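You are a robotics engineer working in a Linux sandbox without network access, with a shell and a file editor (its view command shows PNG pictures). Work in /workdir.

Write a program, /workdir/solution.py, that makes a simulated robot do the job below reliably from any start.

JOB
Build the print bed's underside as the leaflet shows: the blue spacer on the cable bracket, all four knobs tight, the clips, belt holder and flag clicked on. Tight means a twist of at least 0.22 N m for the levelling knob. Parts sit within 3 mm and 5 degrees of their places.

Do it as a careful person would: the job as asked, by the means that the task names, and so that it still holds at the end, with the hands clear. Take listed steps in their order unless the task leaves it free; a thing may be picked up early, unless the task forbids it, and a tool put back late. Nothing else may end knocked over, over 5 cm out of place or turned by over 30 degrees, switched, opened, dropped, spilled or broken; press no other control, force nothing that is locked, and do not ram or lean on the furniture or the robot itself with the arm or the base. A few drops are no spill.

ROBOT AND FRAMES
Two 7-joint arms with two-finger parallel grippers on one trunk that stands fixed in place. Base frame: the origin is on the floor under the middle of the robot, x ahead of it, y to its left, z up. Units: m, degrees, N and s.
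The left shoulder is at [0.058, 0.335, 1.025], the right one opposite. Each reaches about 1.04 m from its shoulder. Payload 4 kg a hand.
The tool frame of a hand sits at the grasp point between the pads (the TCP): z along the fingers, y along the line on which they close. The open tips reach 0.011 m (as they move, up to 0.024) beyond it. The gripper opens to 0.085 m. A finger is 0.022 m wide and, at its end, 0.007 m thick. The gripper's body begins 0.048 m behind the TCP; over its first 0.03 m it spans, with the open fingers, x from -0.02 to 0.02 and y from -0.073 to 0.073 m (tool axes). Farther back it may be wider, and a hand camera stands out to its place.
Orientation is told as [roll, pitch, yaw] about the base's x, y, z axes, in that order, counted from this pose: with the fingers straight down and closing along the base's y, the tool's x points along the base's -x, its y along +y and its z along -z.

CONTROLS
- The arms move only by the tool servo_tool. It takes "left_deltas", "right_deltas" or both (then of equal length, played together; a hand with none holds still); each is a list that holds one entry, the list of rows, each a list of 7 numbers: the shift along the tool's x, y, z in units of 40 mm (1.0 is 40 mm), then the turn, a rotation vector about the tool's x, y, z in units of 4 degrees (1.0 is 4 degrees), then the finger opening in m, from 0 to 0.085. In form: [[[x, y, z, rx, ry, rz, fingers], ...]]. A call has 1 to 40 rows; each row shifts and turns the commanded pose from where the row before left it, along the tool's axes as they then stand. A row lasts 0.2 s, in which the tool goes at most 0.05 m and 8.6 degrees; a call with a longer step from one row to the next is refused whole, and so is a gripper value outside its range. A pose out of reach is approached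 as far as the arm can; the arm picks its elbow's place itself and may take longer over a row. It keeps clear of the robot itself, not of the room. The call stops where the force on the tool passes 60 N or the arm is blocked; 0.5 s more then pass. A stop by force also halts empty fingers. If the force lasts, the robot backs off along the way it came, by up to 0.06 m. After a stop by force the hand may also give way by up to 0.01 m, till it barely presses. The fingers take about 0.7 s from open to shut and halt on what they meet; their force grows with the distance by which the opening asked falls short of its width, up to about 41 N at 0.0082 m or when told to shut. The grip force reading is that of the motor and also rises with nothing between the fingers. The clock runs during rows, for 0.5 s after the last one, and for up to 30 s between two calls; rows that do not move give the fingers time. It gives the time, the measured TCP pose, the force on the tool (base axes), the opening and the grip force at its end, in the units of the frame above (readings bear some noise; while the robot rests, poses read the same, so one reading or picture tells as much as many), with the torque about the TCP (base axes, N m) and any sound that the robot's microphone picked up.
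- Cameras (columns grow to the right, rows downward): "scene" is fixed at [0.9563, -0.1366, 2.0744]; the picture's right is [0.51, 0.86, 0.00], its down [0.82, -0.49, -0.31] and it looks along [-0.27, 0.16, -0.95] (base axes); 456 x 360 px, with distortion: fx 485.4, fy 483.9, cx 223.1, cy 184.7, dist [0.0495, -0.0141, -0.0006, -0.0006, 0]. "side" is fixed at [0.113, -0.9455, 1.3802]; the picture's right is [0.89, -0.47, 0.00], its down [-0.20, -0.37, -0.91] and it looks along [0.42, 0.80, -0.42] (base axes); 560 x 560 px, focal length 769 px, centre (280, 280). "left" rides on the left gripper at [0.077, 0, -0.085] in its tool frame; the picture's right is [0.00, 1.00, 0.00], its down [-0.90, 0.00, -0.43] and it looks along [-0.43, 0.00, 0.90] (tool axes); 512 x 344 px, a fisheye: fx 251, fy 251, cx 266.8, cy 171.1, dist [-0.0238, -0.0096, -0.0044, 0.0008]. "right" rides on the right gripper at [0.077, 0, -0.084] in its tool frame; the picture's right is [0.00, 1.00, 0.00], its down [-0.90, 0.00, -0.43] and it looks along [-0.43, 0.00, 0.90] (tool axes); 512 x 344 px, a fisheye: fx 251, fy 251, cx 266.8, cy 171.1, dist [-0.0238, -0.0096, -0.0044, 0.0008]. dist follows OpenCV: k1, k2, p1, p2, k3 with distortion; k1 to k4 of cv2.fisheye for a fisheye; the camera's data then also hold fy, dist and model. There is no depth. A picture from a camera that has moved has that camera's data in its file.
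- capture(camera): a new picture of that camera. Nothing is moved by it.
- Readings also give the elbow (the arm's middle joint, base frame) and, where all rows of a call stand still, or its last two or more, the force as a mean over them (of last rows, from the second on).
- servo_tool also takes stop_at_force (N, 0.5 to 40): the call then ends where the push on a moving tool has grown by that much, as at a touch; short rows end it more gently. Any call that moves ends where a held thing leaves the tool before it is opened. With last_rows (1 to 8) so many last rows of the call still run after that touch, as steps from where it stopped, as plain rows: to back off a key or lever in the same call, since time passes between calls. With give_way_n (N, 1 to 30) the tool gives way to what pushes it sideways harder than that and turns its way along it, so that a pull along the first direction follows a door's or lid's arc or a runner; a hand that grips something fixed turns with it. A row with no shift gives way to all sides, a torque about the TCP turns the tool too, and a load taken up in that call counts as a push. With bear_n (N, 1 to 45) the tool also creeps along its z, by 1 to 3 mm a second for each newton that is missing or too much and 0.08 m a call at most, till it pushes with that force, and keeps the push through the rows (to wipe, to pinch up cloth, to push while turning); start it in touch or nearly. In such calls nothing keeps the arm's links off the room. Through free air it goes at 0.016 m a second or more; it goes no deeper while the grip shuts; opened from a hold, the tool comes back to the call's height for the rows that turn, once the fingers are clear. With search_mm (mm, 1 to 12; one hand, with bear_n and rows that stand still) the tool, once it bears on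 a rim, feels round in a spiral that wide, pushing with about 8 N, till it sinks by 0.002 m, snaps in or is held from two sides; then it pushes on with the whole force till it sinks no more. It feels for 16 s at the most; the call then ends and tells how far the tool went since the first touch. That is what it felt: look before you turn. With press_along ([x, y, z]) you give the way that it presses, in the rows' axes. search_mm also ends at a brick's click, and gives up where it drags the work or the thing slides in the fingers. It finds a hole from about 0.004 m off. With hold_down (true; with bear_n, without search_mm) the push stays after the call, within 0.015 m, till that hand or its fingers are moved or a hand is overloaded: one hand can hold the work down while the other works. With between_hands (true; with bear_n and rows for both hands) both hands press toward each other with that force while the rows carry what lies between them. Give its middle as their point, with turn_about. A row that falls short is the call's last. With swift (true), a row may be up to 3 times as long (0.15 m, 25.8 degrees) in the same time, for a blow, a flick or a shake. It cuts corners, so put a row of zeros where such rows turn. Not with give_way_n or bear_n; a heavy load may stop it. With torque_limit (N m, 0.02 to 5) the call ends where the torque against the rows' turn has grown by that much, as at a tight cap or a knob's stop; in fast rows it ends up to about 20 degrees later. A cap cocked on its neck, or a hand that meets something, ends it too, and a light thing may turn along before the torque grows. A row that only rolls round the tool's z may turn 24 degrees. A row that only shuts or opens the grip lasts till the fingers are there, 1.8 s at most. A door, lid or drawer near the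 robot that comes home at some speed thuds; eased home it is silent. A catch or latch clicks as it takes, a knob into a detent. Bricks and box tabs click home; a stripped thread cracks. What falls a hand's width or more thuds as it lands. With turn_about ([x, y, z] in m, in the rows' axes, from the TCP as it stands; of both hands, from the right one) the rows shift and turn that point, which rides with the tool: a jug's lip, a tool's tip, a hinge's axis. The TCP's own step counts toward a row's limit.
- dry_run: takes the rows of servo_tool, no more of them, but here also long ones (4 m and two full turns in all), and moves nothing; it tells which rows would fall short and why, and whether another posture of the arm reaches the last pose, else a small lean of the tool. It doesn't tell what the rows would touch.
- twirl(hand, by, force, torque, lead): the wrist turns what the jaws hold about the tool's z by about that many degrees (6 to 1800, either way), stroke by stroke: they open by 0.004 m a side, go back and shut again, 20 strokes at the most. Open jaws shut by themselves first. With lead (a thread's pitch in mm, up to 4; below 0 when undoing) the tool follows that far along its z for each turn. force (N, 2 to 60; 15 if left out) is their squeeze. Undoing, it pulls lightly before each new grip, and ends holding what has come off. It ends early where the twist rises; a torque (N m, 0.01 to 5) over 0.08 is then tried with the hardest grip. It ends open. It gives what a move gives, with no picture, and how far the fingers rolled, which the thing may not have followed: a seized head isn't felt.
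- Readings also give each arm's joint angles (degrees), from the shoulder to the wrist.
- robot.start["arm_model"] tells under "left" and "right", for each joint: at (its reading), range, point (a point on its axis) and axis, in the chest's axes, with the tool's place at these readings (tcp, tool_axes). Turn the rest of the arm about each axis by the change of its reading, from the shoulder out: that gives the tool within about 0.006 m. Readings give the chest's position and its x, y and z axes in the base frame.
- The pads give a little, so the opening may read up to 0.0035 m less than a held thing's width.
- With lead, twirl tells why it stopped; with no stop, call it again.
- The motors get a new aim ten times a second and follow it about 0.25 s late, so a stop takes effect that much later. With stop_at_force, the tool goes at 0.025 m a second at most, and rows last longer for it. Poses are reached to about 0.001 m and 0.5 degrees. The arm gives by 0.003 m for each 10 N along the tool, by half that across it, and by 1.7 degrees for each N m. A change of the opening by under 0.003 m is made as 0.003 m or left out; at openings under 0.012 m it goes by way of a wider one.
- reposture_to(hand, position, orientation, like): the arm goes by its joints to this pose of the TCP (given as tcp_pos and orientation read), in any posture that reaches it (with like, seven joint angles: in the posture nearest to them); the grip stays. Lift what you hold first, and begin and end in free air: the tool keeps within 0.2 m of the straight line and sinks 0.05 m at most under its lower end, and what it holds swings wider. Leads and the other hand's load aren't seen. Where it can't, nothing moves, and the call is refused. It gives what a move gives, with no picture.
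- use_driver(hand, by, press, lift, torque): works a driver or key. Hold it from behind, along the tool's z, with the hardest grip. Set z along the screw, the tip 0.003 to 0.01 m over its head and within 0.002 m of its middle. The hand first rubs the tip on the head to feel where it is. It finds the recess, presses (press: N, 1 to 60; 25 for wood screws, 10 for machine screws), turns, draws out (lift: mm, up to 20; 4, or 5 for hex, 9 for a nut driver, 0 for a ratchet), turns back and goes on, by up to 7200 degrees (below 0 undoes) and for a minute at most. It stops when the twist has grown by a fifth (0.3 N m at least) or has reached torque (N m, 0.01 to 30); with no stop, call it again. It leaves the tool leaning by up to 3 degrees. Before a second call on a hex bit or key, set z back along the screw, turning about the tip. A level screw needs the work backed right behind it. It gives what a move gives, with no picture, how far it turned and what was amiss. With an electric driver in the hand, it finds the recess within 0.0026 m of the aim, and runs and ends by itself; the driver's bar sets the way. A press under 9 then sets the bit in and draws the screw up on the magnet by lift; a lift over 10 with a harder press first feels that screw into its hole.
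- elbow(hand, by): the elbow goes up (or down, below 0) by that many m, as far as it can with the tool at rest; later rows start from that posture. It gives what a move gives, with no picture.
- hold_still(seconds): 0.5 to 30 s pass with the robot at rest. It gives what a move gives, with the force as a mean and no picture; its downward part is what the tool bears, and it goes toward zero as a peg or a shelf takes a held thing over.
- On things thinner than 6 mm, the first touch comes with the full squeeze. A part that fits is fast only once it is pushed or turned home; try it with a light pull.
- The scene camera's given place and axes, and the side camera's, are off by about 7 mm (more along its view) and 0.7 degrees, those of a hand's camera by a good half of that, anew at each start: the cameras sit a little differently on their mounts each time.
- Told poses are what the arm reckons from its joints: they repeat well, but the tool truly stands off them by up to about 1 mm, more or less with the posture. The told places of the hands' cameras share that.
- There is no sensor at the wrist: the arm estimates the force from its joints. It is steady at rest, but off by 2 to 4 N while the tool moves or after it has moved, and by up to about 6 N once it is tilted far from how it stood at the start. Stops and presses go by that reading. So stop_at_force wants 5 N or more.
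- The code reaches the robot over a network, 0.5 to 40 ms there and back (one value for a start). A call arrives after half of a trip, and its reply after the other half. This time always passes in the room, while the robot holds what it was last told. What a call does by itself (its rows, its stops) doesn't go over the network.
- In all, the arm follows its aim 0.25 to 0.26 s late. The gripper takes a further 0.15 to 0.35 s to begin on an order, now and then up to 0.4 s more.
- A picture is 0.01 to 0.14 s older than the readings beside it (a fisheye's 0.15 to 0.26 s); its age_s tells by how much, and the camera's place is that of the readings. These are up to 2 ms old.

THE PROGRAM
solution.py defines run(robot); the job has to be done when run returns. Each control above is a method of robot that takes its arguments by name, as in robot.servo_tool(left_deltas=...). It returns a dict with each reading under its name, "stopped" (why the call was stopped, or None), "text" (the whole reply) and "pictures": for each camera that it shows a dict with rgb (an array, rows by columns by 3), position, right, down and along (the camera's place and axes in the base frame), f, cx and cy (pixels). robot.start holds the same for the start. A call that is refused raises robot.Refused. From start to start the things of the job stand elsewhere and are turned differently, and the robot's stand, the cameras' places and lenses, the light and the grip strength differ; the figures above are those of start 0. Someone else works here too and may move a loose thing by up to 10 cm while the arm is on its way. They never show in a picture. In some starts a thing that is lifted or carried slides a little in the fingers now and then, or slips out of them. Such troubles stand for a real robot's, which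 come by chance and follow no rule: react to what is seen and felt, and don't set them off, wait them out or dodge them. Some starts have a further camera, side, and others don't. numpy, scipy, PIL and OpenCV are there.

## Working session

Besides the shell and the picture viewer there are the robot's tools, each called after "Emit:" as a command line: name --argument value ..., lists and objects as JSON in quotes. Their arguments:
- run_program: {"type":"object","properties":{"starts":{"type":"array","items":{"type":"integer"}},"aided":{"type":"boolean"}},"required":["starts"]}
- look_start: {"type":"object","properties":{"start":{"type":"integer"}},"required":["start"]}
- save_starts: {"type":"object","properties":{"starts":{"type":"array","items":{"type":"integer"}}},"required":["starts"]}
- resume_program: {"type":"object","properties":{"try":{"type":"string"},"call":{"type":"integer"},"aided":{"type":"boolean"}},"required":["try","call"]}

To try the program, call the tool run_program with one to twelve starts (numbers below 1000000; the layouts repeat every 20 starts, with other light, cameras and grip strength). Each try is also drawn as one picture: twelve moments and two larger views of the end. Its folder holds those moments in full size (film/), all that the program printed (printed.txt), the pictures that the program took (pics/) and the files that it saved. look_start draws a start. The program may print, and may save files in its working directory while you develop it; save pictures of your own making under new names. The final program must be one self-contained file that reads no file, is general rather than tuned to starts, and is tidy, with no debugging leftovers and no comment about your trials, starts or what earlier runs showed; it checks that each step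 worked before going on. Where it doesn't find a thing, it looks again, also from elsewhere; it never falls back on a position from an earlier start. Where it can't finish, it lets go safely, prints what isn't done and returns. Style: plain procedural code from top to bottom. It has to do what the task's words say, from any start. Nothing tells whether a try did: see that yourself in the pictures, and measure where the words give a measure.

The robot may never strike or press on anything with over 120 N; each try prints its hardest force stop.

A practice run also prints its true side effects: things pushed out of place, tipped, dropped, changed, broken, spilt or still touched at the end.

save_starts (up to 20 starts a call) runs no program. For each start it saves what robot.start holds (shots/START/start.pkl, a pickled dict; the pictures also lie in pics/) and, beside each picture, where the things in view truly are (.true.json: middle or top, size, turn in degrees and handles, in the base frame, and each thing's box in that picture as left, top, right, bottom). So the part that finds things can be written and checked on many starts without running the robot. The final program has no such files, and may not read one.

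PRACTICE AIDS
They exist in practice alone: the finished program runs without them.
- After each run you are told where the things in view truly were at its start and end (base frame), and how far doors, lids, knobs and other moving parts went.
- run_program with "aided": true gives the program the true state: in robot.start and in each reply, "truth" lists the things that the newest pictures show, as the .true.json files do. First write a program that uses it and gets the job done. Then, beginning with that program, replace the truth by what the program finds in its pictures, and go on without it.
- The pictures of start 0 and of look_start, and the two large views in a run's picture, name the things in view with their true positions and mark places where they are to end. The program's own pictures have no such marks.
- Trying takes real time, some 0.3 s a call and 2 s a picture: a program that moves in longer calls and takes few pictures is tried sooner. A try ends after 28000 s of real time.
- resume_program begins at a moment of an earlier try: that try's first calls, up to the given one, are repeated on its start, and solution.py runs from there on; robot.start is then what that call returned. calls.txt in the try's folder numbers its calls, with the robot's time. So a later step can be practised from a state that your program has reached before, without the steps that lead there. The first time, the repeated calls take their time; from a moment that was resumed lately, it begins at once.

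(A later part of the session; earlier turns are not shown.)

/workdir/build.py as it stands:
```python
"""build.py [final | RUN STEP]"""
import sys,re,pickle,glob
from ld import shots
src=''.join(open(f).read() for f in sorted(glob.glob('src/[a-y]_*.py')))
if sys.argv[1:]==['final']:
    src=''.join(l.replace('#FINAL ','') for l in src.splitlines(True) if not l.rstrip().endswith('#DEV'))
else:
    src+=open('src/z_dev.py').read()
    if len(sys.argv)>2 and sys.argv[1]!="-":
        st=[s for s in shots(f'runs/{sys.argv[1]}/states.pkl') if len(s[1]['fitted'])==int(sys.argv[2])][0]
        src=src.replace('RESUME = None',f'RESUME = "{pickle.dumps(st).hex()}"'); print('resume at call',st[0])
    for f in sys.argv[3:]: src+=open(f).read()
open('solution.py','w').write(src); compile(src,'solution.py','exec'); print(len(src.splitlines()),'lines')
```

```bash
cd /workdir && cat src/g_fit.py; cat o2.py; cat st.sh ev.sh sh.sh lg.sh
```

```text
# ---------------------------------------------------------------- putting a part in its place

def measure_held(job, shot):
    """Measures how the part sits in the fingers. If it shows far from where it was taken, it has slid down."""
    kind, held = job["held"]
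    guess, tool = shot["tool"] @ held, shot["tool"]
    about = frame(apply(tool, UP * 0.018), turn(z=yaw_of(tool[:3, :3] @ FINGERS_DOWN)))
    loose = 1.5 if kind == "bearing" else 0.6
    pose, support = fit(shot, kind, guess, about, [loose, 0.4, 0.15, 0.2, 0.4, 0.4], (), REACHES[2:])
    change = inverse(about) @ pose @ inverse(guess) @ about
    log('   held', round(support, 2), pstr(change))  #DEV
    best = support + (0.06 if abs(change[0, 3]) < 2.2 * loose / 1000 else -0.03)
    trust = 0.9 if kind == "bearing" else 0.55
    pose = small_move(np.r_[change[:3, 3] * 1000, spin_of(change[:3, :3])] * trust, about) @ guess
    for tip, drop in product((0, -8, 8, -16, 16) if kind == "cable bracket" else (0,), (0, 3, 6, 9)):
        start = small_move(np.array([0, 0, -drop, 0, tip, 0.0]), about) @ guess
        slack = [0.3, 0.4, 2, 0.3, 2 if kind == "cable bracket" else 0.4, 0.4]
        other, support = fit(shot, kind, start, about, slack, (), REACHES[2:])
        if support - 0.006 * abs(tip) > best:
            pose, best = other, support - 0.006 * abs(tip)
            log('   held slid', round(best, 2), pstr(inverse(about) @ pose @ inverse(guess) @ about))  #DEV
    if best < 0.26:
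        raise Setback("it doesn't sit in the fingers as it should")
    job["held"] = (kind, inverse(tool) @ pose)


def line_up(job, hand, base, place):
    """Brings the held part over its place and looks. Gives the pose of the tool with which the part is home."""
    kind = job["held"][0]
    height = PARTS[kind]["entry"] / 1000 + HOVER
    home = base_pose(job, base) @ place @ inverse(job["held"][1])
    for _ in range(3):
        carry(job, hand, leaned(job, hand, raised(home, height), home[:3, 3], ARM_REACH + 0.006))
        shot = look(job, hand)
        measure_held(job, shot)
        pose = follow(job, shot, base, [(kind, shot["tool"] @ job["held"][1])])
        if pose is None:
            raise Setback("the bed isn't where it was")
        before, home = home, pose @ place @ inverse(job["held"][1])
        if stretch(job, hand, raised(home, height)) > ARM_REACH + 0.008:
            raise Setback("the hand doesn't reach its place with this grip")
        if length((home - before)[:3, 3]) < 0.004:
            break
    return home


def height_over(job, hand, home):
    return (tool_pose(job, hand) - home)[2, 3]


def feel_in(job, hand, home):
    """Lowers the held part into its place, feeling round for it if it meets a rim. Tells whether it is in."""
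    part = PARTS[job["held"][0]]
    entry, play_below = part["entry"] / 1000, 0.002 if part.get("clicks") else 0.001
    deep = min(entry / 2, 0.008)
    move(job, hand, raised(home, entry + 0.0025), 0.003, 1)
    aim = shifted(home, -0.5 * (tool_pose(job, hand) - home)[:3, 3] * [1, 1, 0])
    move(job, hand, raised(aim, entry + 0.001), 0.003)
    for force in (7, 11):
        move(job, hand, raised(aim, -0.002), 0.004, stop_at_force=force)
        log('   down', force, 'off', mm((tool_pose(job, hand) - home)[:3, 3]), 'entry', mm(entry))  #DEV
        if height_over(job, hand, home) < min(entry / 4, play_below):
            return True
    if part.get("tight") and press_in(job, hand, home, entry):
        return True
    if height_over(job, hand, home) > deep:
        push(job, hand, 9, search_mm=2.5)
        log('   searched off', mm((tool_pose(job, hand) - home)[:3, 3]))  #DEV
    if length((tool_pose(job, hand) - home)[:2, 3]) > 0.005:
        return False
    return press_in(job, hand, home, entry) if part.get("tight") else height_over(job, hand, home) < deep


def press_in(job, hand, home, entry):
    """Tells whether a part that is tight all the way gives under a firm push."""
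    for force in (14, 24):
        push(job, hand, force)
        log('   pressed', force, 'off', mm((tool_pose(job, hand) - home)[:3, 3]))  #DEV
        if snapped(job) or height_over(job, hand, home) < entry - 0.002:
            return True
    ease_off(job, hand)
    return False


def insert(job, hand, base, place):
    """Gets the held part into its place."""
    for _ in range(3):
        home = line_up(job, hand, base, place)
        if feel_in(job, hand, home):
            return
        kind, held = job["held"]
        early = height_over(job, hand, home) - PARTS[kind]["entry"] / 1000
        if 0.001 < early < 0.008:
            job["held"] = (kind, shifted(held, -early * home[2, :3]))
        move(job, hand, raised(job["aim"][hand], max(HOVER - early, HOVER)), 0.008)
    raise Setback("it doesn't go into its place")


def snapped(job):
    return "snap" in job["heard"] or "click" in job["heard"]


def click_home(job, hand):
    """Presses harder and harder until the snap is heard."""
    for force in (16, 24, 32, 40, 45, 45):
        if not snapped(job) and force > job["now"][hand + "_contact_force"][2] - 2:
            push(job, hand, force)
    ease_off(job, hand)
    return snapped(job)


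# ---------------------------------------------------------------- tightening a knob

THREAD_PITCH = 0.0007
LEAST_TURN = 1500           # a knob that resists sooner has met something and isn't down
SNUG = 0.22                 # N m, from which the knob is turned in short steps
TIGHT = {1: 0.85, 2: 0.6, 3: 0.5, 8: 0.35}     # N m, as a mean of so many readings, which scatter by about 0.1


def plan_stroke(job, hand, knob, pitches):
    """The lean and the first and last yaw of a long clockwise stroke that the arm can make round the knob."""
    yaws = np.sort(heading_of(knob[:3, 3] - job["shoulder"][hand]) + SIDE[hand] * np.arange(40, 281, 4))[::-1]
    strokes = []
    for pitch in pitches:
        run = []
        for yaw in yaws:
            run = run + [yaw] if reachable(job, hand, grip_on("knob", knob, yaw, pitch)) else []
            if run:
                first = run[max(0, len(run) - 56)]
                strokes.append((first - yaw - 3 * abs(pitch), pitch, first, yaw))
    if not strokes:
        raise Setback("the hand doesn't reach round the knob")
    return max(strokes)[1:]


def arc(knob, start, end, step):
    """The grips round the knob from one yaw and pitch to another."""
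    span = length(np.subtract(end, start))
    count = int(span / (8.4 if start[1] or end[1] else step)) + 1
    return [grip_on("knob", knob, yaw, pitch) for yaw, pitch in np.linspace(start, end, count + 1)[1:]]


def yaw_after(job, hand, last):
    return last + (yaw_of(tool_pose(job, hand)[:3, :3] @ FINGERS_DOWN) - last + 60) % 360 - 60


def tare(job, hand):
    """Notes the torque that is read while the hand twists nothing."""
    job["tares"][hand] = job["tares"][hand][-23:] + [job["now"][hand + "_torque"][2]]


def turn_stroke(job, hand, knob, pitch, last, felt):
    """Turns the gripped knob clockwise, to the stroke's end or until it is tight. Tells whether it is.

    The list felt holds the twists since the last stop by torque. At such a stop the reading is useless,
    so the twist is then read off short plain steps.
    """
    for _ in range(40):
        yaw = yaw_after(job, hand, last)
        if yaw - last < 3:
            break
        if len(felt) < 2 or max(felt[-2:]) > SNUG:
            stopped = play(job, hand, arc(knob, (yaw, pitch), (max(last, yaw - 7), pitch), 4))
        else:
            stopped = play(job, hand, arc(knob, (yaw, pitch), (last, pitch), 12), torque_limit=0.35)
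        if "crack" in job["heard"]:
            raise GiveUp("a knob's thread has stripped")
        if job["now"][hand + "_finger_gap"] < 0.03:
            raise Setback("the fingers slipped off it")
        if stopped:
            felt.clear()
        else:
            felt.append(job["now"][hand + "_torque"][2] - np.median(job["tares"][hand]))
        if any(len(felt) >= count and np.mean(felt[-count:]) > least for count, least in TIGHT.items()):
            log('   felt', np.round(felt[-8:], 2).tolist(), 'tare', round(np.median(job["tares"][hand]), 2))  #DEV
            return True
    return False


def screw_down(job, hand, pitch):
    """Turns the gripped knob, which sits on its screw, stroke by stroke. Tells whether it is down and tight."""
    knob = frame((tool_pose(job, hand) @ job["held"][1])[:3, 3])
    seat = job["bed"][2, 3] + KNOB_DOWN / 1000
    last, turned, felt, job["held"] = plan_stroke(job, hand, knob, [pitch])[2], 0.0, [0.0, 0.0], None
    while turned < 3400:
        tare(job, hand)
        first = yaw_after(job, hand, last)
        tight = turn_stroke(job, hand, raised(knob, -0.0015 * (turned < 300)), pitch, last, felt)
        end = (yaw_after(job, hand, last), pitch)
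        turned += first - end[0]
        job["turned"] += first - end[0]
        set_fingers(job, hand, 0.035 + RELEASE_BY)
        tare(job, hand)
        if tight:
            log('   tight after', round(turned))  #DEV
            return job["turned"] > LEAST_TURN
        knob = level(knob, max(seat, knob[2, 3] - (first - end[0]) / 360 * THREAD_PITCH))
        pitch, first, last = plan_stroke(job, hand, knob, range(0, 33, 4))
        play(job, hand, arc(knob, end, end, 23) + arc(knob, end, (first, pitch), 23))
        set_fingers(job, hand, 0.0)
        if not 0.03 < job["now"][hand + "_finger_gap"] < 0.038:
            raise Setback("the knob isn't on its screw")
    return False


# ---------------------------------------------------------------- the job

def sits_right(kind, off):
    return (off is not None and length(off[:2, 3]) < 0.0022 and off[2, 3] < 0.003
            and (abs(yaw_of(off)) < 3 or not PARTS[kind]["period"]))


def inspect(job, kind, base, place):
    """Looks at a part's place. Gives how the part stands against it, or None if it isn't there."""
    for turned in (30, 120):
        point = middle_of(kind, base_pose(job, base) @ place)
        shot = look_at(job, nearer_hand(job, point), point, 0.19, turned)
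        if follow(job, shot, base) is None:
            find_bed_again(job)
        else:
            off = find_in_place(job, shot, kind, base, place)
            if off is not None:
                return off
    return None


def take_in_place(job, kind, goal, off):
    """Grips a part that is on its place but not home, and brings it there. Gives the plan of the grip."""
    pose = goal @ level(off, 0.0)
    plan = plan_grip(job, kind, pose, pose)
    if "hand" not in plan:
        raise GiveUp(f"the {kind} is out of reach")
    plan["held"] = inverse(plan["take"]) @ pose
    take(job, kind, plan)
    job["in place"] = True
    if kind != "knob":
        move(job, plan["hand"], goal @ inverse(job["held"][1]), 0.002, stop_at_force=10)
    return plan


def fit_part(job, kind, base, place, off):
    """Puts a part in its place and makes it fast. Gives how it then stands against its place."""
    if off is None:
        rest = place @ at_mm(0, 0, KNOB_ON_TIP - KNOB_DOWN) if kind == "knob" else place
        plan = fetch(job, kind, base_pose(job, base) @ rest)
        job["heard"], job["turned"], job["fast"] = "", 0.0, False
        insert(job, plan["hand"], base, rest)
        job["in place"] = True
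    else:
        plan = take_in_place(job, kind, base_pose(job, base) @ place, off)
    hand, job["last seen"] = plan["hand"], (base_pose(job, base) @ place)[:3, 3]
    if kind == "knob":
        job["fast"] = screw_down(job, hand, plan["pitch"])
    else:
        job["fast"] = not PARTS[kind].get("clicks") or click_home(job, hand)
        log('   home off', mm((tool_pose(job, hand) @ job["held"][1] - base_pose(job, base) @ place)[:3, 3]), job["heard"])  #DEV
        let_go(job, hand)
    above = raised(job["aim"][hand], 0.09 if kind == "carriage" else 0.05)
    move(job, hand, leaned(job, hand, above, above[:3, 3]), 0.012, 3)
    off = find_in_place(job, look(job, hand), kind, base, place)
    return off if sits_right(kind, off) else inspect(job, kind, base, place)


def put_aside(job, hand):
    """Sets down what the hand holds, on a free spot or, if that fails, on whatever lies below."""
    (kind, held), job["width"] = job["held"], job["now"][hand + "_finger_gap"]
    axes = (tool_pose(job, hand) @ held)[:3, :3]
    rest = max((turn(*rest) for rest, _ in RESTS.get(kind, [((0, 0), 0)])), key=lambda rest: rest[2] @ axes[2])
    try:
        set_down(job, hand, turn(z=yaw_of(axes @ rest.T)) @ rest)
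    except (Setback, GiveUp) as trouble:
        print(f"{kind}: {trouble}")
        job["held"], aim = None, job["aim"][hand]
        if job["now"][hand + "_finger_gap"] > 0.002:
            move(job, hand, raised(aim, job["bed"][2, 3] + 0.02 - aim[2, 3]), 0.004, stop_at_force=8)


def back_off(job):
    """After a setback: frees the working hand, without dropping what it still holds."""
    hand = job["working"]
    if hand is None:
        return
    if job["held"]:
        job["last seen"], job["width"] = tool_pose(job, hand)[:3, 3] * [1, 1, 0] + UP * job["bed"][2, 3], 0.0
        set_fingers(job, hand, 0.0)
        if job["now"][hand + "_finger_gap"] > 0.002 and not job["in place"]:
            put_aside(job, hand)
    if job["opening"][hand] == 0:
        let_go(job, hand)
    job["held"], job["in place"] = None, False


def do_step(job, kind, base, place):
    """Fits one part, and tries again until it is seen to sit right and has been felt or heard to be fast."""
    job["last seen"], job["turned"], job["fast"] = None, 0.0, not PARTS[kind].get("clicks") and kind != "knob"
    for attempt in range(8):
        try:
            if attempt > 2:
                park(job)
            off = inspect(job, kind, base, place) if attempt else None
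            if not (job["fast"] and sits_right(kind, off)):
                off = fit_part(job, kind, base, place, off)
            if not (job["fast"] and sits_right(kind, off)):
                raise Setback("it isn't home")
            job["fitted"].append((kind, BASES[base] @ place))
            job["in place"] = False
            return
        except Setback as trouble:
            print(f"{kind}: {trouble}; trying again")
            log('  SETBACK', trouble)  #DEV
            back_off(job)
            dev_truth(job, kind)  #DEV
    raise GiveUp(f"the {kind} couldn't be fitted")


def straighten_bracket(job):
    """The bracket can swing on its screw until a knob clamps it."""
    kind, base, place = STEPS[0]
    for _ in range(3):
        try:
            off = inspect(job, kind, base, place)
            if off is None or abs(yaw_of(off)) < 1.8:
                return
            fit_part(job, kind, base, place, off)
        except Setback as trouble:
            print(f"{kind}: {trouble}; trying again")
        back_off(job)


def run(robot):
    start = robot.start
    job = {"robot": robot, "now": start, "heard": "", "turned": 0.0, "working": None, "held": None, "last seen": None,
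           "bed": None, "fitted": [], "loose": [], "glimpses": [], "free spots": [], "misses": [], "blocked": [],
           "in place": False, "mount": dict.fromkeys(HANDS, np.eye(4)), "opening": dict.fromkeys(HANDS, 0.085),
           "tares": {hand: [] for hand in HANDS},
           "shoulder": {hand: np.add(start["arm_model"][hand]["point"][1], start["chest position"]) for hand in HANDS}}
    job["aim"] = {hand: tool_pose(job, hand) for hand in HANDS}
    try:
        for kind, base, place in dev_steps(job):  #DEV
            log('STEP', len(job["fitted"]), kind, 'call', DEV['n'], 't', job["now"]["time_s"]); dev_save(job)  #DEV
            do_step(job, kind, base, place)  #DEV
            if kind == "carriage":  #DEV
                straighten_bracket(job)  #DEV
        #FINAL calibrate_cameras(job)
        #FINAL for kind, base, place in STEPS:
        #FINAL     do_step(job, kind, base, place)
        #FINAL     if kind == "carriage":
        #FINAL         straighten_bracket(job)
    except (GiveUp, Setback) as trouble:
        print("Stopped:", trouble)
        log('GAVE UP', trouble)  #DEV
    for leave in (back_off, park):
        try:
            leave(job)
        except Setback as trouble:
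            print("While clearing the hands:", trouble)
    left = [kind for kind, _, _ in STEPS[len(job["fitted"]):]]
    print("Not fitted: " + ", ".join(left) if left else "All parts are fitted.")


RNG = np.random.default_rng()
FAULT = {'armed': False, 'done': set()}
CHANCE = {'cable bracket': .4, 'blue spacer': .5, 'red spacer': .35, 'carriage': .3, 'knob': .8, 'bearing': .7, 'clip': .4, 'belt holder': .6, 'flag': .6}
_carry, _rows, _step = carry, rows_through, do_step


def dev_order(job):
    STEPS[:] = STEPS[:6] + [STEPS[6 + int(RNG.integers(4))]] + STEPS[10:]


def carry(job, hand, goal, rest=3):
    n = len(job['fitted'])
    if n not in FAULT['done']:
        FAULT['done'].add(n)
        FAULT['armed'] = RNG.random() < CHANCE[job['held'][0]] and job['width']
    _carry(job, hand, goal, rest)


def rows_through(poses, start, opening):
    rows = _rows(poses, start, opening)
    if FAULT['armed'] and len(rows) > 8:
        k = int(RNG.random() ** 1.5 * (min(len(rows), 36) - 6)) + 1
        for r in rows[k:k + 3]:
            r[6] = FAULT['armed'] + 0.014
        log('  DROP at row', k, 'of', len(rows))
        rows = rows[:k + 4] + [[0, 0, 0, 0, 0, 0, 0.0]] * 3
        FAULT['armed'] = False
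    return rows


def do_step(job, kind, base, place):
    try:
        _step(job, kind, base, place)
    except GiveUp as trouble:
        log('GAVE UP', trouble); print('GAVE UP', trouble)
        if len(job['fitted']) < 6:
            raise
        back_off(job)
        job['fitted'].append((kind, BASES[base] @ place))
for d in runs/$1_start*; do echo $d $(grep "^STEP" $d/log.txt | awk '{n=$(NF-2); if (NR>1) printf "%s:%d ", s, n-p; p=n; s=$2 substr($3,1,4)}'); done
#!/bin/bash
# ev.sh RUN fromstep tostep : the events of a run
awk -v a=$2 -v b=$3 '/^STEP/{n=$2} n>=a&&n<=b' runs/$1/log.txt | grep -vE "^  \[|   shot|     lift" | sed -E 's/ rpy / /g; s/, /,/g; s/np.float64//g; s/'"'"'//g; s/ +/ /g; s/-0\.0([],])/0\1/g; s/([0-9])\.0([],])/\1\2/g' | cut -c1-${4:-120}
#!/bin/bash
# sh.sh RUN from to : compact log lines of calls from..to
awk -v a=$2 -v b=$3 '/^  \[[0-9]+\]/{n=substr($1,2)+0} n>=a&&n<=b' runs/$1/log.txt | sed -E "s/, /,/g; s/STOP stopped in row ([0-9]+) \((left|right) hand\): /S\1 /; s/'//g; s/torque_limit/tl/; s/stop_at_force/sf/; s/ +/ /g; s/the torque grew by.*/TQ/; s/np.float64//g" | cut -c1-${4:-135}
#!/bin/bash
# lg.sh RUN [width]: plans, setbacks and the like
grep -vE "^  \[|   shot|     lift|follow|seen|   held|   down|   home" runs/$1/log.txt | sed -E 's/ rpy / /g; s/, /,/g; s/-0\.0([],])/0\1/g; s/([0-9])\.0([],])/\1\2/g' | cut -c1-${2:-130}
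```

```bash
cd /workdir && cp solution.py tmp/o2_041.py && python build.py final; ./lg.sh 041_start37 150 | head -60
```

```text
1857 lines
calib right 0.75
calib right 0.77
calib right 0.77
calib left 0.73
calib left 0.74
calib left 0.79
mounts [3.5,0.3,2.3] [-0.1,0.1,-0.3] [2.2,-5.7,10.8] [-0.4,0,-0.1] bed [689.7,75.7,750.5] [0,0,0.1]
   felt bed -1.7
mounts [3.2,-0.1,3.9] [-0.1,0.1,-0.3] [2.3,-6.1,12.4] [-0.4,0.1,-0.1] bed [690.2,75.8,748.9] [0,0,0.1]
STEP 0 cable bracket call 28 t 44.1
  plan left pitch 8 cost 30.5 0 take [822.3,201.2,780.8] [-170,-8,-90.3]
   check cable bracket 0.83 [0.1,0.2,0.1] [0,0.3,-0.2]
STEP 1 blue spacer call 52 t 92.2
  plan left pitch 4 cost 11.7 0 take [775,225.2,778.7] [180,-4,4.3]
  DROP at row 2 of 12
  SETBACK it slipped out of the fingers
   check blue spacer 0.0 False
   check blue spacer 0.0 False
  plan left pitch 4 cost 11.9 0 take [776.1,226.7,778.7] [180,-4,-59.5]
   searched off [-2.2,0.9,-0.3]
   check blue spacer 0.44 [-0.6,0.4,0.5] [-0.1,0,0]
STEP 2 red spacer call 84 t 149.9
  plan left pitch 12 cost 12.2 0 take [630.3,226.1,779.8] [180,-12,-13.7]
  DROP at row 12 of 19
  SETBACK it slipped out of the fingers
   check red spacer 0.0 False
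   check red spacer 0.0 False
  plan shift left cost 46.5 [750.1,11.9,765.4] [95.1,-7.4,-14.7] take [745.1,4,783.6] [180,-10,-14.1]
  SETBACK the fingers didn't get hold of it
   check red spacer 0.0 False
   check red spacer 0.0 False
  plan shift left cost 49.5 [754,12.3,761.1] [94.7,2.2,-13.7] take [743.6,5.6,780] [180,-30,-13.9]
  SETBACK the fingers didn't get hold of it
   check red spacer 0.0 False
   check red spacer 0.0 False
  plan shift left cost 55.5 [754.1,13,761.2] [93.2,3.5,-14.3] take [739.2,7.5,778.2] [180,-50,-14.5]
  set down [835.2,212.2,757.8] [93.2,3.5,-74.3]
  plan left pitch 12 cost 13.6 0 take [686.9,228.8,779.8] [-180,-12,-140.1]
   check red spacer 0.67 [0.2,-0.1,0.4] [-0.1,-0.1,0.3]
STEP 3 red spacer call 159 t 295.1
  plan left pitch 0 cost 0.2 0 take [729.7,224.8,778] [180,0,-7.2]
  DROP at row 1 of 15
  SETBACK it slipped out of the fingers
   check red spacer 0.0 False
   check red spacer 0.0 False
  plan left pitch 0 cost 1.4 0 take [730.8,224.5,778] [-180,0,-135.7]
   check red spacer 0.67 [0.4,0.2,0] [0,0.2,0.7]
STEP 4 red spacer call 189 t 345.6
  plan shift left cost 13.5 [836.6,211.5,757.8] [93.2,3.5,-74.6] take [814.3,205.5,777.3] [180,30,-164.8]
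  set down [682.9,225.1,749.3] [3.2,0.2,161.7]
  SETBACK the hand didn't get where it was to go
  set down [683.1,225.6,748.9] [0,0,150.2]
   check red spacer 0.0 False
   check red spacer 0.0 False
  plan shift left cost 13.5 [722.4,224.8,756.8] [90,0,53.8] take [714,231,772.5] [-180,-60,-36.2]
  set down [683.1,225.6,748.9] [0,0,173.8]
  plan left pitch 0 cost 1.5 0 take [683.3,226.5,778] [-180,0,-154.2]
   check red spacer 0.61 [0.2,-0.2,-0.1] [0,0.1,0.6]
STEP 5 carriage call 238 t 441.1
  plan left pitch 0 cost 0.9 0 take [715.1,363,790.4] [180,0,0.1]
```

```bash
cd /workdir && cat src/z_dev.py; cat src/b_models.py
```

```text
import pickle
LF = open('log.txt', 'w')
DEV = {'n': 0, 'shots': []}


def log(*a):
    LF.write(' '.join(str(x) for x in a) + '\n'); LF.flush()


def mm(v):
    return np.round(np.array(v) * 1000, 1).tolist()


def pstr(P):
    return f"{mm(P[:3,3])} rpy {np.round(Rotation.from_matrix(P[:3,:3]).as_euler('xyz',degrees=True),1).tolist()}"


def dev_call(job, control, a, r):
    DEV['n'] += 1
    if control in ('capture',):
        return
    hs = [h for h in HANDS if h + '_deltas' in a or a.get('hand') == h] or ['left']
    S = job['now']
    extra = {k: v for k, v in r.items() if k not in ('text', 'pictures', 'truth', 'stopped', 'time_s', 'chest position', 'chest axes', 'stops so far') and not k.startswith(('left_', 'right_', 'stopped')) and 'allow a turn' not in k}
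    opts = {k: v for k, v in a.items() if not k.endswith('_deltas') and k not in ('hand', 'press_along')}
    for h in hs:
        log(f"  [{DEV['n']}] t{S['time_s']} {h[0]}", '' if control == 'servo_tool' else control, len(a[h + '_deltas'][0]) if h + '_deltas' in a else '', opts or '', mm(S[h + '_tcp_pos']), S[h + '_orientation'], 'F', S[h + '_contact_force'], 'Tz', S[h + '_torque'][2], 'g', round(S[h + '_finger_gap'] * 1000, 1), S[h + '_finger_force'], 'q7', round(S[h + '_joint angles'][6]), 'STOP ' + r['stopped'][:90] if r['stopped'] else '', extra or '')


def dev_shot(shot, job=None):
    shot['n'] = DEV['n']
    log('   shot', DEV['n'], shot['hand'])
    d = {k: v for k, v in shot.items() if k not in ('tone', 'hsv', 'clear', 'rgb')}
    d['png'] = cv2.imencode('.png', shot['rgb'])[1].tobytes()
    if job:
        d['job'] = {k: job.get(k) for k in ('held', 'bed', 'fitted', 'loose', 'mount', 'shoulder')}
    with open('shots.pkl', 'ab') as f:
        pickle.dump(d, f)


def dev_truth(job, *names):
    if 'truth' in job['robot'].start:
        r = call(job, 'capture', camera='scene')
        log('    truth', [(t['name'], t['centre'], t['yaw'], t['tilt']) for t in r.get('truth', []) if any(n.split()[-1] in t['name'] for n in names)])


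def dev_save(job):
    with open('states.pkl', 'ab') as f:
        pickle.dump((DEV['n'], {k: v for k, v in job.items() if k not in ('robot', 'now')}), f)


RESUME = None


def dev_order(job):
    pass


def dev_steps(job):
    if RESUME:
        n, state = pickle.loads(bytes.fromhex(RESUME))
        job.update(state); DEV['n'] = n
    else:
        calibrate_cameras(job)
    dev_order(job)
    return STEPS[len(job['fitted']):]

# ---------------------------------------------------------------- models of the parts

def prism(outline, low, high, curved=False, pose=np.eye(4)):
    """A convex solid, or a flat mark where low equals high. Each edge names its two corners and two faces."""
    outline = np.array(outline, float)
    n = len(outline)
    corners = np.vstack([np.c_[outline, np.full(n, low)], np.c_[outline, np.full(n, high)]])
    sides = np.roll(outline, -1, 0) - outline
    normals = np.vstack([np.c_[sides[:, 1], -sides[:, 0], np.zeros(n)] / length(sides)[:, None], -UP, UP])
    corners, normals = apply(pose, corners) / 1000, normals @ pose[:3, :3].T
    edges = [(n + i, n + (i + 1) % n, n + 1 if low == high else i, n + 1, False) for i in range(n)]
    if low != high:
        edges += [(i, (i + 1) % n, i, n, False) for i in range(n)]
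        edges += [(i, n + i, (i - 1) % n, i, curved) for i in range(n)]
    return {"corners": corners, "normals": normals, "edges": edges, "mark": low == high,
            "offsets": (normals * corners[[*range(n), 0, n]]).sum(1)}


def box(xs, ys, low, high):
    (x0, x1), (y0, y1) = sorted(xs), sorted(ys)
    return prism([(x0, y0), (x1, y0), (x1, y1), (x0, y1)], low, high)


def block(half_x, half_y, low, high, x=0, y=0):
    return box((x - half_x, x + half_x), (y - half_y, y + half_y), low, high)


def disc(radius, low, high, x=0, y=0, pose=np.eye(4)):
    angles = np.radians(np.arange(0, 360, 12 if radius > 12 else 15 if radius > 4 else 30))
    return prism(np.c_[x + radius * np.cos(angles), y + radius * np.sin(angles)], low, high, True, pose)


def shaded(mark, shade):
    """The mark, known to be darker (-1) or brighter (1) than what lies around it."""
    return {**mark, "shade": shade}


def make_model(solids):
    """Points along all edges that lie on the outside, with their directions and the normals beside them."""
    rows = []
    for solid in solids:
        for i, j, a, b, curved in solid["edges"]:
            start, span = solid["corners"][i], solid["corners"][j] - solid["corners"][i]
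            count = int(np.clip(round(length(span) / 0.0012), 1, 50))
            points = start + np.outer((np.arange(count) + 0.5) / count, span)
            for other in solids:
                if other is not solid and not other["mark"] and not solid["mark"]:
                    points = points[(points @ other["normals"].T - other["offsets"]).max(1) > 5e-5]
            edge = [*span / length(span), *solid["normals"][a], *solid["normals"][b], curved, solid.get("shade", 0)]
            rows += [[*point, *edge] for point in points]
    rows, solids = np.array(rows), [solid for solid in solids if not solid["mark"]]
    corners = np.vstack([solid["corners"] for solid in solids])
    return {"points": rows[:, :3], "along": rows[:, 3:6], "face_a": rows[:, 6:9], "face_b": rows[:, 9:12],
            "curved": rows[:, 12] > 0, "shade": rows[:, 13], "solids": solids, "corners": corners,
            "middle": (corners.min(0) + corners.max(0)) / 2}


BOTH = (-1, 1)
SCREWS = [(75, 75), (75, -75), (-75, 75), (-75, -75)]       # the first stands beside the terminal block
SEATS = [(26, 37.1), (-26, 37.1), (0, -37.1)]
FLAG_TAB = (-39.1, -24.1)
BED_TOP, SCREW_TOP = 4.0, 32.0
SHEET_SIDE = 0.1752
BOARD = block(142, 383, -8, 0, 14)                          # the kit's board, as it lies under the bed
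CRADLE = 0.001                                              # a bearing lies up to twice this far off the board


def carriage_solids():
    solids = [block(48.3, 56.3, 0, 4), block(10, 3.3, 4, 12.2), block(3.4, 5.8, 4, 12, *FLAG_TAB)]
    tip = [(106.1 + 9 * np.cos(a), 9 * np.sin(a)) for a in np.radians(np.linspace(-90, 90, 9))]
    for x, y in SCREWS:
        arm = frame(axes=turn(z=heading_of((x, y))))
        solids += [prism([(55, -9), *tip, (55, 9)], 0, 4, True, arm), disc(2.8, 4, 4, x, y)]
    for x, y in SEATS:
        solids.append(block(18, 13, 4, 5.5, x, y))
        for side in BOTH:
            solids += [block(1.7, 8.8, 5.5, 9.5, x + side * 16.3, y), block(9.5, 1.65, 5.5, 11.5, x, y + side * 11.35)]
            solids += [block(1.5, 1.65, 4, 11.5, x + end * 8, y + side * 14.65) for end in BOTH]
    return solids


def tip_reach(gap):
    """How far the finger tips lie beyond the TCP at this opening."""
    return np.sqrt(0.05715 ** 2 - (gap / 2 - 0.0055) ** 2) - 0.03295


def gripper_solids(gap):
    """A generous hull of what the gripper hides."""
    half, tip = gap * 500, tip_reach(gap) * 1000
    solids = [block(40, 70, -120, -76), block(22, 74, -76, -46)]
    for side in BOTH:
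        solids += [box((-11.8, 11.8), (side * (half + 0.1), side * (half + 8)), tip - 40, tip + 0.8),
                   box((-12, 12), (side * (half + 6), side * (half + 15)), tip - 40, tip - 4),
                   box((-20, 20), (side * min(half, 12), side * (half + 45)), tip - 75, tip - 33)]
    return solids


SOLIDS = {
    "bed": [shaded(block(87.6, 87.6, 4.1, 4.1), -1), shaded(block(9, 14.3, 4.1, 4.1), 1),
            shaded(box((9, 84.8), (-5.5, 5.5), 4.1, 4.1), 1), box((72, 87), (22, 52), 4.1, 15)]
           + [shaded(block(4.5, 3.5, 15, 15, 79.5, y), -1) for y in (29.6, 44.6)]
           + [disc(2.2, 4.1, SCREW_TOP, x, y) for x, y in SCREWS],
    "sheet": [block(87, 87, 0, BED_TOP)],
    "rim": [block(*half, 0, BED_TOP, *middle) for side in BOTH
            for half, middle in (((5, 97), (92 * side, 0)), ((97, 5), (0, 92 * side)))],
    "cable bracket": [box((-10, 42), (-10, 10), 4, 7.7), box((16.2, 42), (-10, 10), 0, 4), disc(2.6, 7.7, 7.7)]
                     + [box((20.4, 42), (5 * side, 10 * side), 7.7, 17.6) for side in BOTH],
    "blue spacer": [disc(7.9, 0, 13.8), disc(2.7, 13.8, 13.8)],
    "red spacer": [disc(7.9, 0, 18), disc(2.7, 18, 18)],
    "carriage": carriage_solids(),
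    "knob": [disc(17.5, 6.2, 16), disc(6, 0, 6.2), disc(2.85, 16, 16), disc(4.3, 16, 16)],
    "bearing": [disc(9.45, -14.4, 14.4, pose=frame((0, 0, 9.5), turn(y=90)))]
               + [disc(7.5, 14.4, 14.4, pose=frame((0, 0, 9.5), turn(y=90 * side))) for side in BOTH],
    "clip": [block(5.95, 16.5, 22, 25.4)] + [block(5.95, 1.5, 0, 22, 0, 15 * side) for side in BOTH],
    "flag": [block(7.4, 9.9, 0, 14), block(1.4, 9.9, 14, 26)],
    "belt holder": [block(14.9, 7.9, 0, 12.4)] + [block(14.9, 3.3, 12.4, 20.1, 0, 4.6 * side) for side in BOTH],
}
MODELS = {kind: make_model(solids) for kind, solids in SOLIDS.items()}


# period: the turn after which a part looks the same (0: round). The fingers take it at 'grip', closing at the angle
# 'across' to its y, with their lowest corner 'low' above its foot. It can first touch 'entry' above its place.
# A tight part resists all the way in.
PARTS = {
    "cable bracket": {"colour": "teal", "period": 360, "grip": (28, 0), "width": 20, "low": 3.5, "entry": 28},
    "blue spacer": {"colour": "blue", "period": 0, "width": 15.8, "low": 5, "entry": 24},
    "red spacer": {"colour": "brick", "period": 0, "width": 15.8, "low": 5, "entry": 28},
    "carriage": {"colour": "pale", "period": 360, "width": 6.6, "low": 5.3, "entry": 10},
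    "knob": {"colour": "red", "period": 0, "width": 35, "low": 3, "entry": 1.8},
    "bearing": {"colour": "pale", "period": 180, "across": 90, "width": 29, "low": 5.5, "entry": 6.5},
    "clip": {"colour": "orange", "period": 180, "width": 33, "low": 11.5, "entry": 8.5, "clicks": True},
    "flag": {"colour": "pale", "period": 180, "width": 20, "low": 4, "entry": 8, "clicks": True},
    "belt holder": {"colour": "yellow", "period": 180, "across": 90, "width": 30, "low": 5, "entry": 8, "clicks": True,
                    "tight": True},
}

# The ways in which a part can lie, as turns about x and y, each with the period of its look from above.
RESTS = {
    "cable bracket": [((0, 0), 360), ((90, 0), 360), ((-90, 0), 360), ((180, 0), 360)],
    "blue spacer": [((0, 0), 1), ((90, 0), 180)],
    "red spacer": [((0, 0), 1), ((90, 0), 180)],
    "knob": [((0, 0), 1), ((180, 0), 1), ((90, 0), 360), ((28, 0), 360)],
    "bearing": [((0, 0), 180), ((0, 90), 1)],
    "clip": [((0, 0), 180), ((180, 0), 180), ((0, 90), 360), ((90, 0), 360)],
    "flag": [((0, 0), 180), ((0, 90), 360), ((90, 0), 360)],
    "belt holder": [((0, 0), 180), ((180, 0), 180), ((90, 0), 360), ((0, 90), 360)],
}

# The leaflet's steps: each part, what it goes on, and its place there. Heights are over the bed's foot.
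CARRIAGE_HEIGHT, KNOB_ON_TIP, KNOB_DOWN = 22.0, 31.0, 26.0
BASES = {"bed": np.eye(4), "carriage": at_mm(0, 0, CARRIAGE_HEIGHT)}
STEPS = [
    ("cable bracket", "bed", at_mm(*SCREWS[0], 0)),
    ("blue spacer", "bed", at_mm(*SCREWS[0], 8)),
    *[("red spacer", "bed", at_mm(*screw, BED_TOP)) for screw in SCREWS[1:]],
    ("carriage", "bed", BASES["carriage"]),
    *[("knob", "bed", at_mm(*screw, KNOB_DOWN)) for screw in SCREWS],
    *[("bearing", "carriage", at_mm(*seat, 5.5)) for seat in SEATS],
    *[("clip", "carriage", at_mm(*seat, 4)) for seat in SEATS],
    ("belt holder", "carriage", at_mm(0, 0, 4)),
    ("flag", "carriage", at_mm(*FLAG_TAB, 4)),
]
```

```bash
cd /workdir && ./lg.sh 041_start37 150 | tail -n +60 | head -50; ./sh.sh 041_start37 196 215 220
```

```text
  plan left pitch 0 cost 0.9 0 take [715.1,363,790.4] [180,0,0.1]
  SETBACK the hand didn't get where it was to go
  set down [715.1,363,760.9] [-0.1,-0.3,0.1]
   check carriage 0.0 False
   check carriage 0.0 False
  plan left pitch 0 cost 0.9 0 take [716.4,362.6,790.5] [180,0,0.2]
  SETBACK the hand didn't get where it was to go
  set down [716.4,362.6,761.1] [-0.1,-0.3,0.2]
   check carriage 0.0 False
   check carriage 0.0 False
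  plan left pitch 0 cost 0.9 0 take [717.1,363.2,790.5] [180,0,0.2]
  SETBACK the hand didn't get where it was to go
  set down [717.1,363.2,761] [-0.2,-0.3,0.2]
   check carriage 0.0 False
   check carriage 0.0 False
  plan left pitch 0 cost 0.9 0 take [718.1,362.6,790.6] [180,0,0]
  SETBACK it slipped out of the fingers
   check carriage 0.0 False
   check carriage 0.0 False
  plan left pitch 0 cost 0.8 0 take [714.1,318,790] [-171.8,-0.6,0.1]
  SETBACK the hand didn't get where it was to go
  set down [714.4,322.2,760.9] [8.2,-0.6,0.1]
   check carriage 0.0 False
   check carriage 0.0 False
  plan left pitch 0 cost 0.8 0 take [714.5,317.9,789.9] [-171.9,-0.4,0.2]
  SETBACK the hand didn't get where it was to go
  set down [714.8,322,760.7] [8.1,-0.4,0.2]
   check carriage 0.0 False
   check carriage 0.0 False
  plan left pitch 0 cost 0.8 0 take [715,316.6,790.3] [-172,-0.4,0.2]
  SETBACK it slipped out of the fingers
   check carriage 0.0 False
   check carriage 0.0 False
  plan left pitch 0 cost 0.8 0 take [714.4,317.1,789.9] [-172.1,-0.4,0.4]
  SETBACK the hand didn't get where it was to go
  set down [714.6,321.2,760.7] [7.9,-0.4,0.4]
GAVE UP the carriage couldn't be fitted
GAVE UP the carriage couldn't be fitted
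 [196] t364.0 l 40 [720.2,205.5,818.5] [-44.0,17.3,172.0] F [1.4,0.6,-1.2] Tz 0.24 g 12.9 47.6 q7 -175 {left hand out of reach,approached as far as the arm can: row 27 (row 27: joint 7 at its end (1 is at the shoulder); 
 [197] t365.1 l 16 [720.2,205.5,819.2] [-44.0,17.3,172.0] F [0.9,0.7,-1.2] Tz 0.13 g 12.9 47.9 q7 -175 {left hand out of reach,approached as far as the arm can: row 3 (row 3: joint 7 at its end (1 is at the shoulder); sh
 [198] t366.2 l 16 [720.2,205.5,819.1] [-44.0,17.3,172.0] F [0.9,0.8,-1.1] Tz 0.13 g 12.9 47.9 q7 -175 {left hand out of reach,approached as far as the arm can: row 3 (row 3: joint 7 at its end (1 is at the shoulder); sh
 SETBACK the hand didnt get where it was to go
 [199] t367.2 l 2 [720.2,205.5,819.1] [-44.0,17.3,172.0] F [0.9,0.8,-1.0] Tz 0.14 g 12.9 47.9 q7 -175 
 set down [683.1,225.6,748.9] rpy [0.0,0.0,150.2]
 [200] t368.4 l 15 [719.3,204.9,818.9] [-44.0,17.3,172.0] F [0.1,0.4,-0.7] Tz 0.33 g 12.9 47.6 q7 -175 {left hand out of reach,approached as far as the arm can: row 3 (row 3: joint 7 at its end (1 is at the shoulder); sh
 [201] t369.5 l 15 [719.4,204.9,820.0] [-44.0,17.3,172.0] F [0.2,0.5,-0.6] Tz 0.21 g 12.9 48.2 q7 -175 {left hand out of reach,approached as far as the arm can: row 3 (row 3: joint 7 at its end (1 is at the shoulder); sh
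 [202] t370.2 l 13 [719.3,205.0,819.9] [-44.0,17.3,172.0] F [0.2,0.6,-0.5] Tz 0.2 g 12.9 47.8 q7 -175 {left hand out of reach,approached as far as the arm can: row 1 (row 1: joint 7 at its end (1 is at the shoulder); sho
 [203] t373.4 l 13 {sf: 8} [714.0,201.3,779.0] [-43.7,16.3,170.5] F [-0.7,0.8,-0.4] Tz 0.12 g 12.9 47.9 q7 -175 
 [204] t374.3 l 2 [713.6,201.1,780.0] [-43.7,16.3,170.5] F [-0.1,1.2,-0.4] Tz 0.04 g 23.0 0.0 q7 -175 
 [205] t380.6 l 29 [603.8,-0.0,847.0] [0.3,-5.2,-1.0] F [-1.2,-0.5,-1.6] Tz -0.06 g 23.8 0.0 q7 6 
 [206] t382.6 l 2 [603.5,0.4,846.7] [0.3,-5.2,-1.0] F [0.3,-1.4,-1.6] Tz 0.02 g 85.0 0.1 q7 6 
 shot 207 left
 follow bed 0.81 [690.3,75.6,749.3] rpy [-0.0,-0.0,-0.0]
 follow bed 0.82 [690.3,75.6,749.3] rpy [-0.0,-0.0,-0.0]
 lift 0.0 0.09 False [0.2,-0.1,0.3] rpy [0.0,0.0,0.0]
 lift 2.0 0.1 False [-0.2,-0.2,1.7] rpy [0.1,-0.1,0.0]
 lift 4.0 0.07 False [0.0,-0.2,4.1] rpy [0.1,0.0,0.0]
 lift 6.0 0.11 False [0.2,-0.1,6.2] rpy [0.0,0.1,0.0]
 lift 8.0 0.08 False [0.0,-0.1,8.1] rpy [0.0,-0.0,0.0]
 check red spacer 0.0 False
 [208] t385.9 l 13 [615.4,-11.7,846.9] [-0.1,-5.3,89.2] F [-0.4,0.6,-2.0] Tz -0.03 g 85.0 0.1 q7 -95 
 [209] t386.9 l 2 [615.4,-11.7,846.6] [-0.1,-5.3,89.1] F [-0.4,0.4,-2.0] Tz -0.05 g 85.0 0.0 q7 -95 
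 shot 210 left
 follow bed 0.77 [689.6,75.8,749.4] rpy [0.0,0.0,-0.0]
 follow bed 0.8 [689.6,75.8,749.4] rpy [0.0,0.0,0.0]
 lift 0.0 0.1 False [0.1,0.2,0.3] rpy [-0.1,0.0,-0.0]
 lift 2.0 0.11 False [-0.1,-0.1,1.8] rpy [0.0,-0.0,0.0]
 lift 4.0 0.08 False [-0.2,0.0,4.0] rpy [-0.0,-0.1,0.1]
 lift 6.0 0.08 False [-0.3,0.0,6.0] rpy [-0.0,-0.1,0.1]
 lift 8.0 0.15 False [-0.6,0.4,8.4] rpy [-0.1,-0.2,0.3]
 check red spacer 0.0 False
 [211] t389.9 l 11 [687.5,194.7,898.9] [-0.1,0.1,18.7] F [-0.9,0.2,-1.6] Tz -0.19 g 85.0 0.0 q7 -1 
 [212] t390.8 l 2 [687.3,194.3,898.4] [0.0,0.1,18.8] F [-1.0,0.3,-1.4] Tz -0.2 g 85.0 0.0 q7 -1 
 shot 213 left
 follow bed 0.81 [690.3,75.2,748.7] rpy [0.0,-0.0,-0.2]
 seen [(carriage,[715.1,364.2,760.4],0,0,0.69),(red spacer,[722.2,224.5,756.8],56,90,0.73),(flag,[576.2,114.8,748.9],-1,0,0.45)]
 [214] t395.4 l 3 [721.4,216.9,837.8] [0.0,-4.9,20.2] F [-0.2,-0.9,-1.2] Tz 0.03 g 85.0 0.1 q7 0 
 [215] t396.3 l 2 [721.2,216.6,837.9] [0.0,-4.9,20.2] F [-0.3,-1.0,-1.1] Tz 0.03 g 85.0 0.0 q7 0 
 shot 216 left
 seen [(red spacer,[722.4,224.8,756.8],54,90,0.79),(red spacer,[722.4,224.8,756.8],54,90,0.56)]
 plan shift left cost 13.5 [722.4,224.8,756.8] rpy [90.0,-0.0,53.8] take [714.0,231.0,772.5] rpy [-180.0,-60.0,-36.2]
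```

```bash
cd /workdir && ./sh.sh 041_start37 232 252 400 | grep -v "lift\|follow\|seen"
```

```text
 [233] t434.7 l 2 [614.9,-0.8,814.4] [-0.1,-0.1,149.7] F [-0.1,-0.4,-0.8] Tz 0.02 g 13.3 47.5 q7 -149 
 [234] t435.4 l 1 [615.4,0.8,812.5] [-0.1,-0.1,150.2] F [0.0,0.2,-0.6] Tz -0.02 g 13.3 47.6 q7 -150 
 [235] t437.5 l 8 {sf: 7} [614.9,0.1,782.5] [0.0,0.0,150.2] F [-0.1,-0.9,0.8] Tz 0.13 g 15.6 47.8 q7 -149 
 down 7 off [0.2,0.1,-0.7] entry 28.0
 home off [0.2,0.1,-0.1] 
 [236] t439.0 l 2 [614.7,0.1,782.0] [0.0,0.0,150.2] F [0.3,-1.0,-1.6] Tz 0.16 g 26.5 0.1 q7 -149 
 [237] t441.1 l 8 [614.8,0.1,832.1] [0.0,0.0,150.2] F [-1.2,-0.6,-1.8] Tz -0.12 g 26.5 0.1 q7 -150 
 shot 238 left
 check red spacer 0.61 [0.2,-0.2,-0.1] rpy [-0.0,0.1,0.6]
STEP 5 carriage call 238 t 441.1
 [239] t444.5 l 13 [715.6,365.0,888.4] [-0.1,0.2,-179.8] F [0.2,0.4,-2.3] Tz 0.08 g 85.0 0.1 q7 -151 
 shot 240 left
 plan left pitch 0 cost 0.9 0 take [715.1,363.0,790.4] rpy [180.0,0.0,0.1]
 [241] t449.5 l 6 [715.4,362.7,818.6] [0.1,-0.1,-179.8] F [-0.4,-1.2,-1.3] Tz 0.13 g 16.0 0.1 q7 -148 
 [242] t451.4 l 7 {sf: 10} [716.1,362.5,789.9] [0.1,-0.1,-179.8] F [0.1,0.0,-0.3] Tz -0.04 g 16.0 0.0 q7 -148 
 [243] t452.9 l 2 [716.1,362.6,789.7] [0.1,-0.1,179.8] F [0.5,0.8,-0.1] Tz -0.13 g 6.6 47.7 q7 -147 
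 [244] t456.7 l 20 [691.1,87.1,819.2] [0.5,0.1,179.9] F [-0.1,-0.6,-3.6] Tz -0.04 g 6.6 47.9 q7 -175 {left hand out of reach,approached as far as the arm can: row 15 (row 15: joint 7 at its end (1 is at the shoulder); short by 0.012 m and 0.0 degrees)}
 [245] t457.4 l 6 [690.5,84.7,819.0] [0.5,0.2,179.8] F [-0.2,-0.1,-3.5] Tz -0.06 g 6.6 47.9 q7 -175 {left hand out of reach,approached as far as the arm can: row 1 (row 1: joint 7 at its end (1 is at the shoulder); short by 0.01 m and 1.0 degrees)}
 [246] t458.2 l 6 [689.1,84.5,818.9] [0.5,0.1,179.9] F [0.0,0.8,-3.1] Tz -0.04 g 6.6 48.1 q7 -175 {left hand out of reach,approached as far as the arm can: row 1 (row 1: joint 7 at its end (1 is at the shoulder); short by 0.008 m and 1.0 degrees)}
 SETBACK the hand didnt get where it was to go
 [247] t459.1 l 2 [689.5,84.6,819.3] [0.5,0.2,179.9] F [-0.1,0.8,-3.2] Tz -0.04 g 6.6 47.8 q7 -175 
 set down [715.1,363.0,760.9] rpy [-0.1,-0.3,0.1]
 [248] t462.8 l 16 [718.1,363.1,805.5] [-0.3,0.3,179.7] F [-1.1,-0.7,-3.8] Tz 0.04 g 6.6 48.1 q7 -147 
 [249] t464.2 l 4 {sf: 8} [717.5,361.8,789.9] [-0.3,0.3,-179.9] F [-0.2,-0.6,-2.3] Tz 0.12 g 6.6 47.3 q7 -147 
 [250] t465.6 l 2 [717.3,362.4,791.0] [-0.3,0.3,-179.8] F [-0.4,-0.7,-1.2] Tz 0.02 g 13.3 0.1 q7 -147 
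 [251] t471.7 l 28 [677.8,73.8,863.4] [0.0,-4.8,7.4] F [-0.3,-0.8,-1.4] Tz 0.09 g 13.3 0.0 q7 0 
 [252] t473.4 l 2 [677.8,73.9,863.7] [0.0,-4.8,7.4] F [-0.5,-0.8,-1.4] Tz 0.09 g 85.0 0.0 q7 0 
 shot 253 left
 check carriage 0.0 False
```

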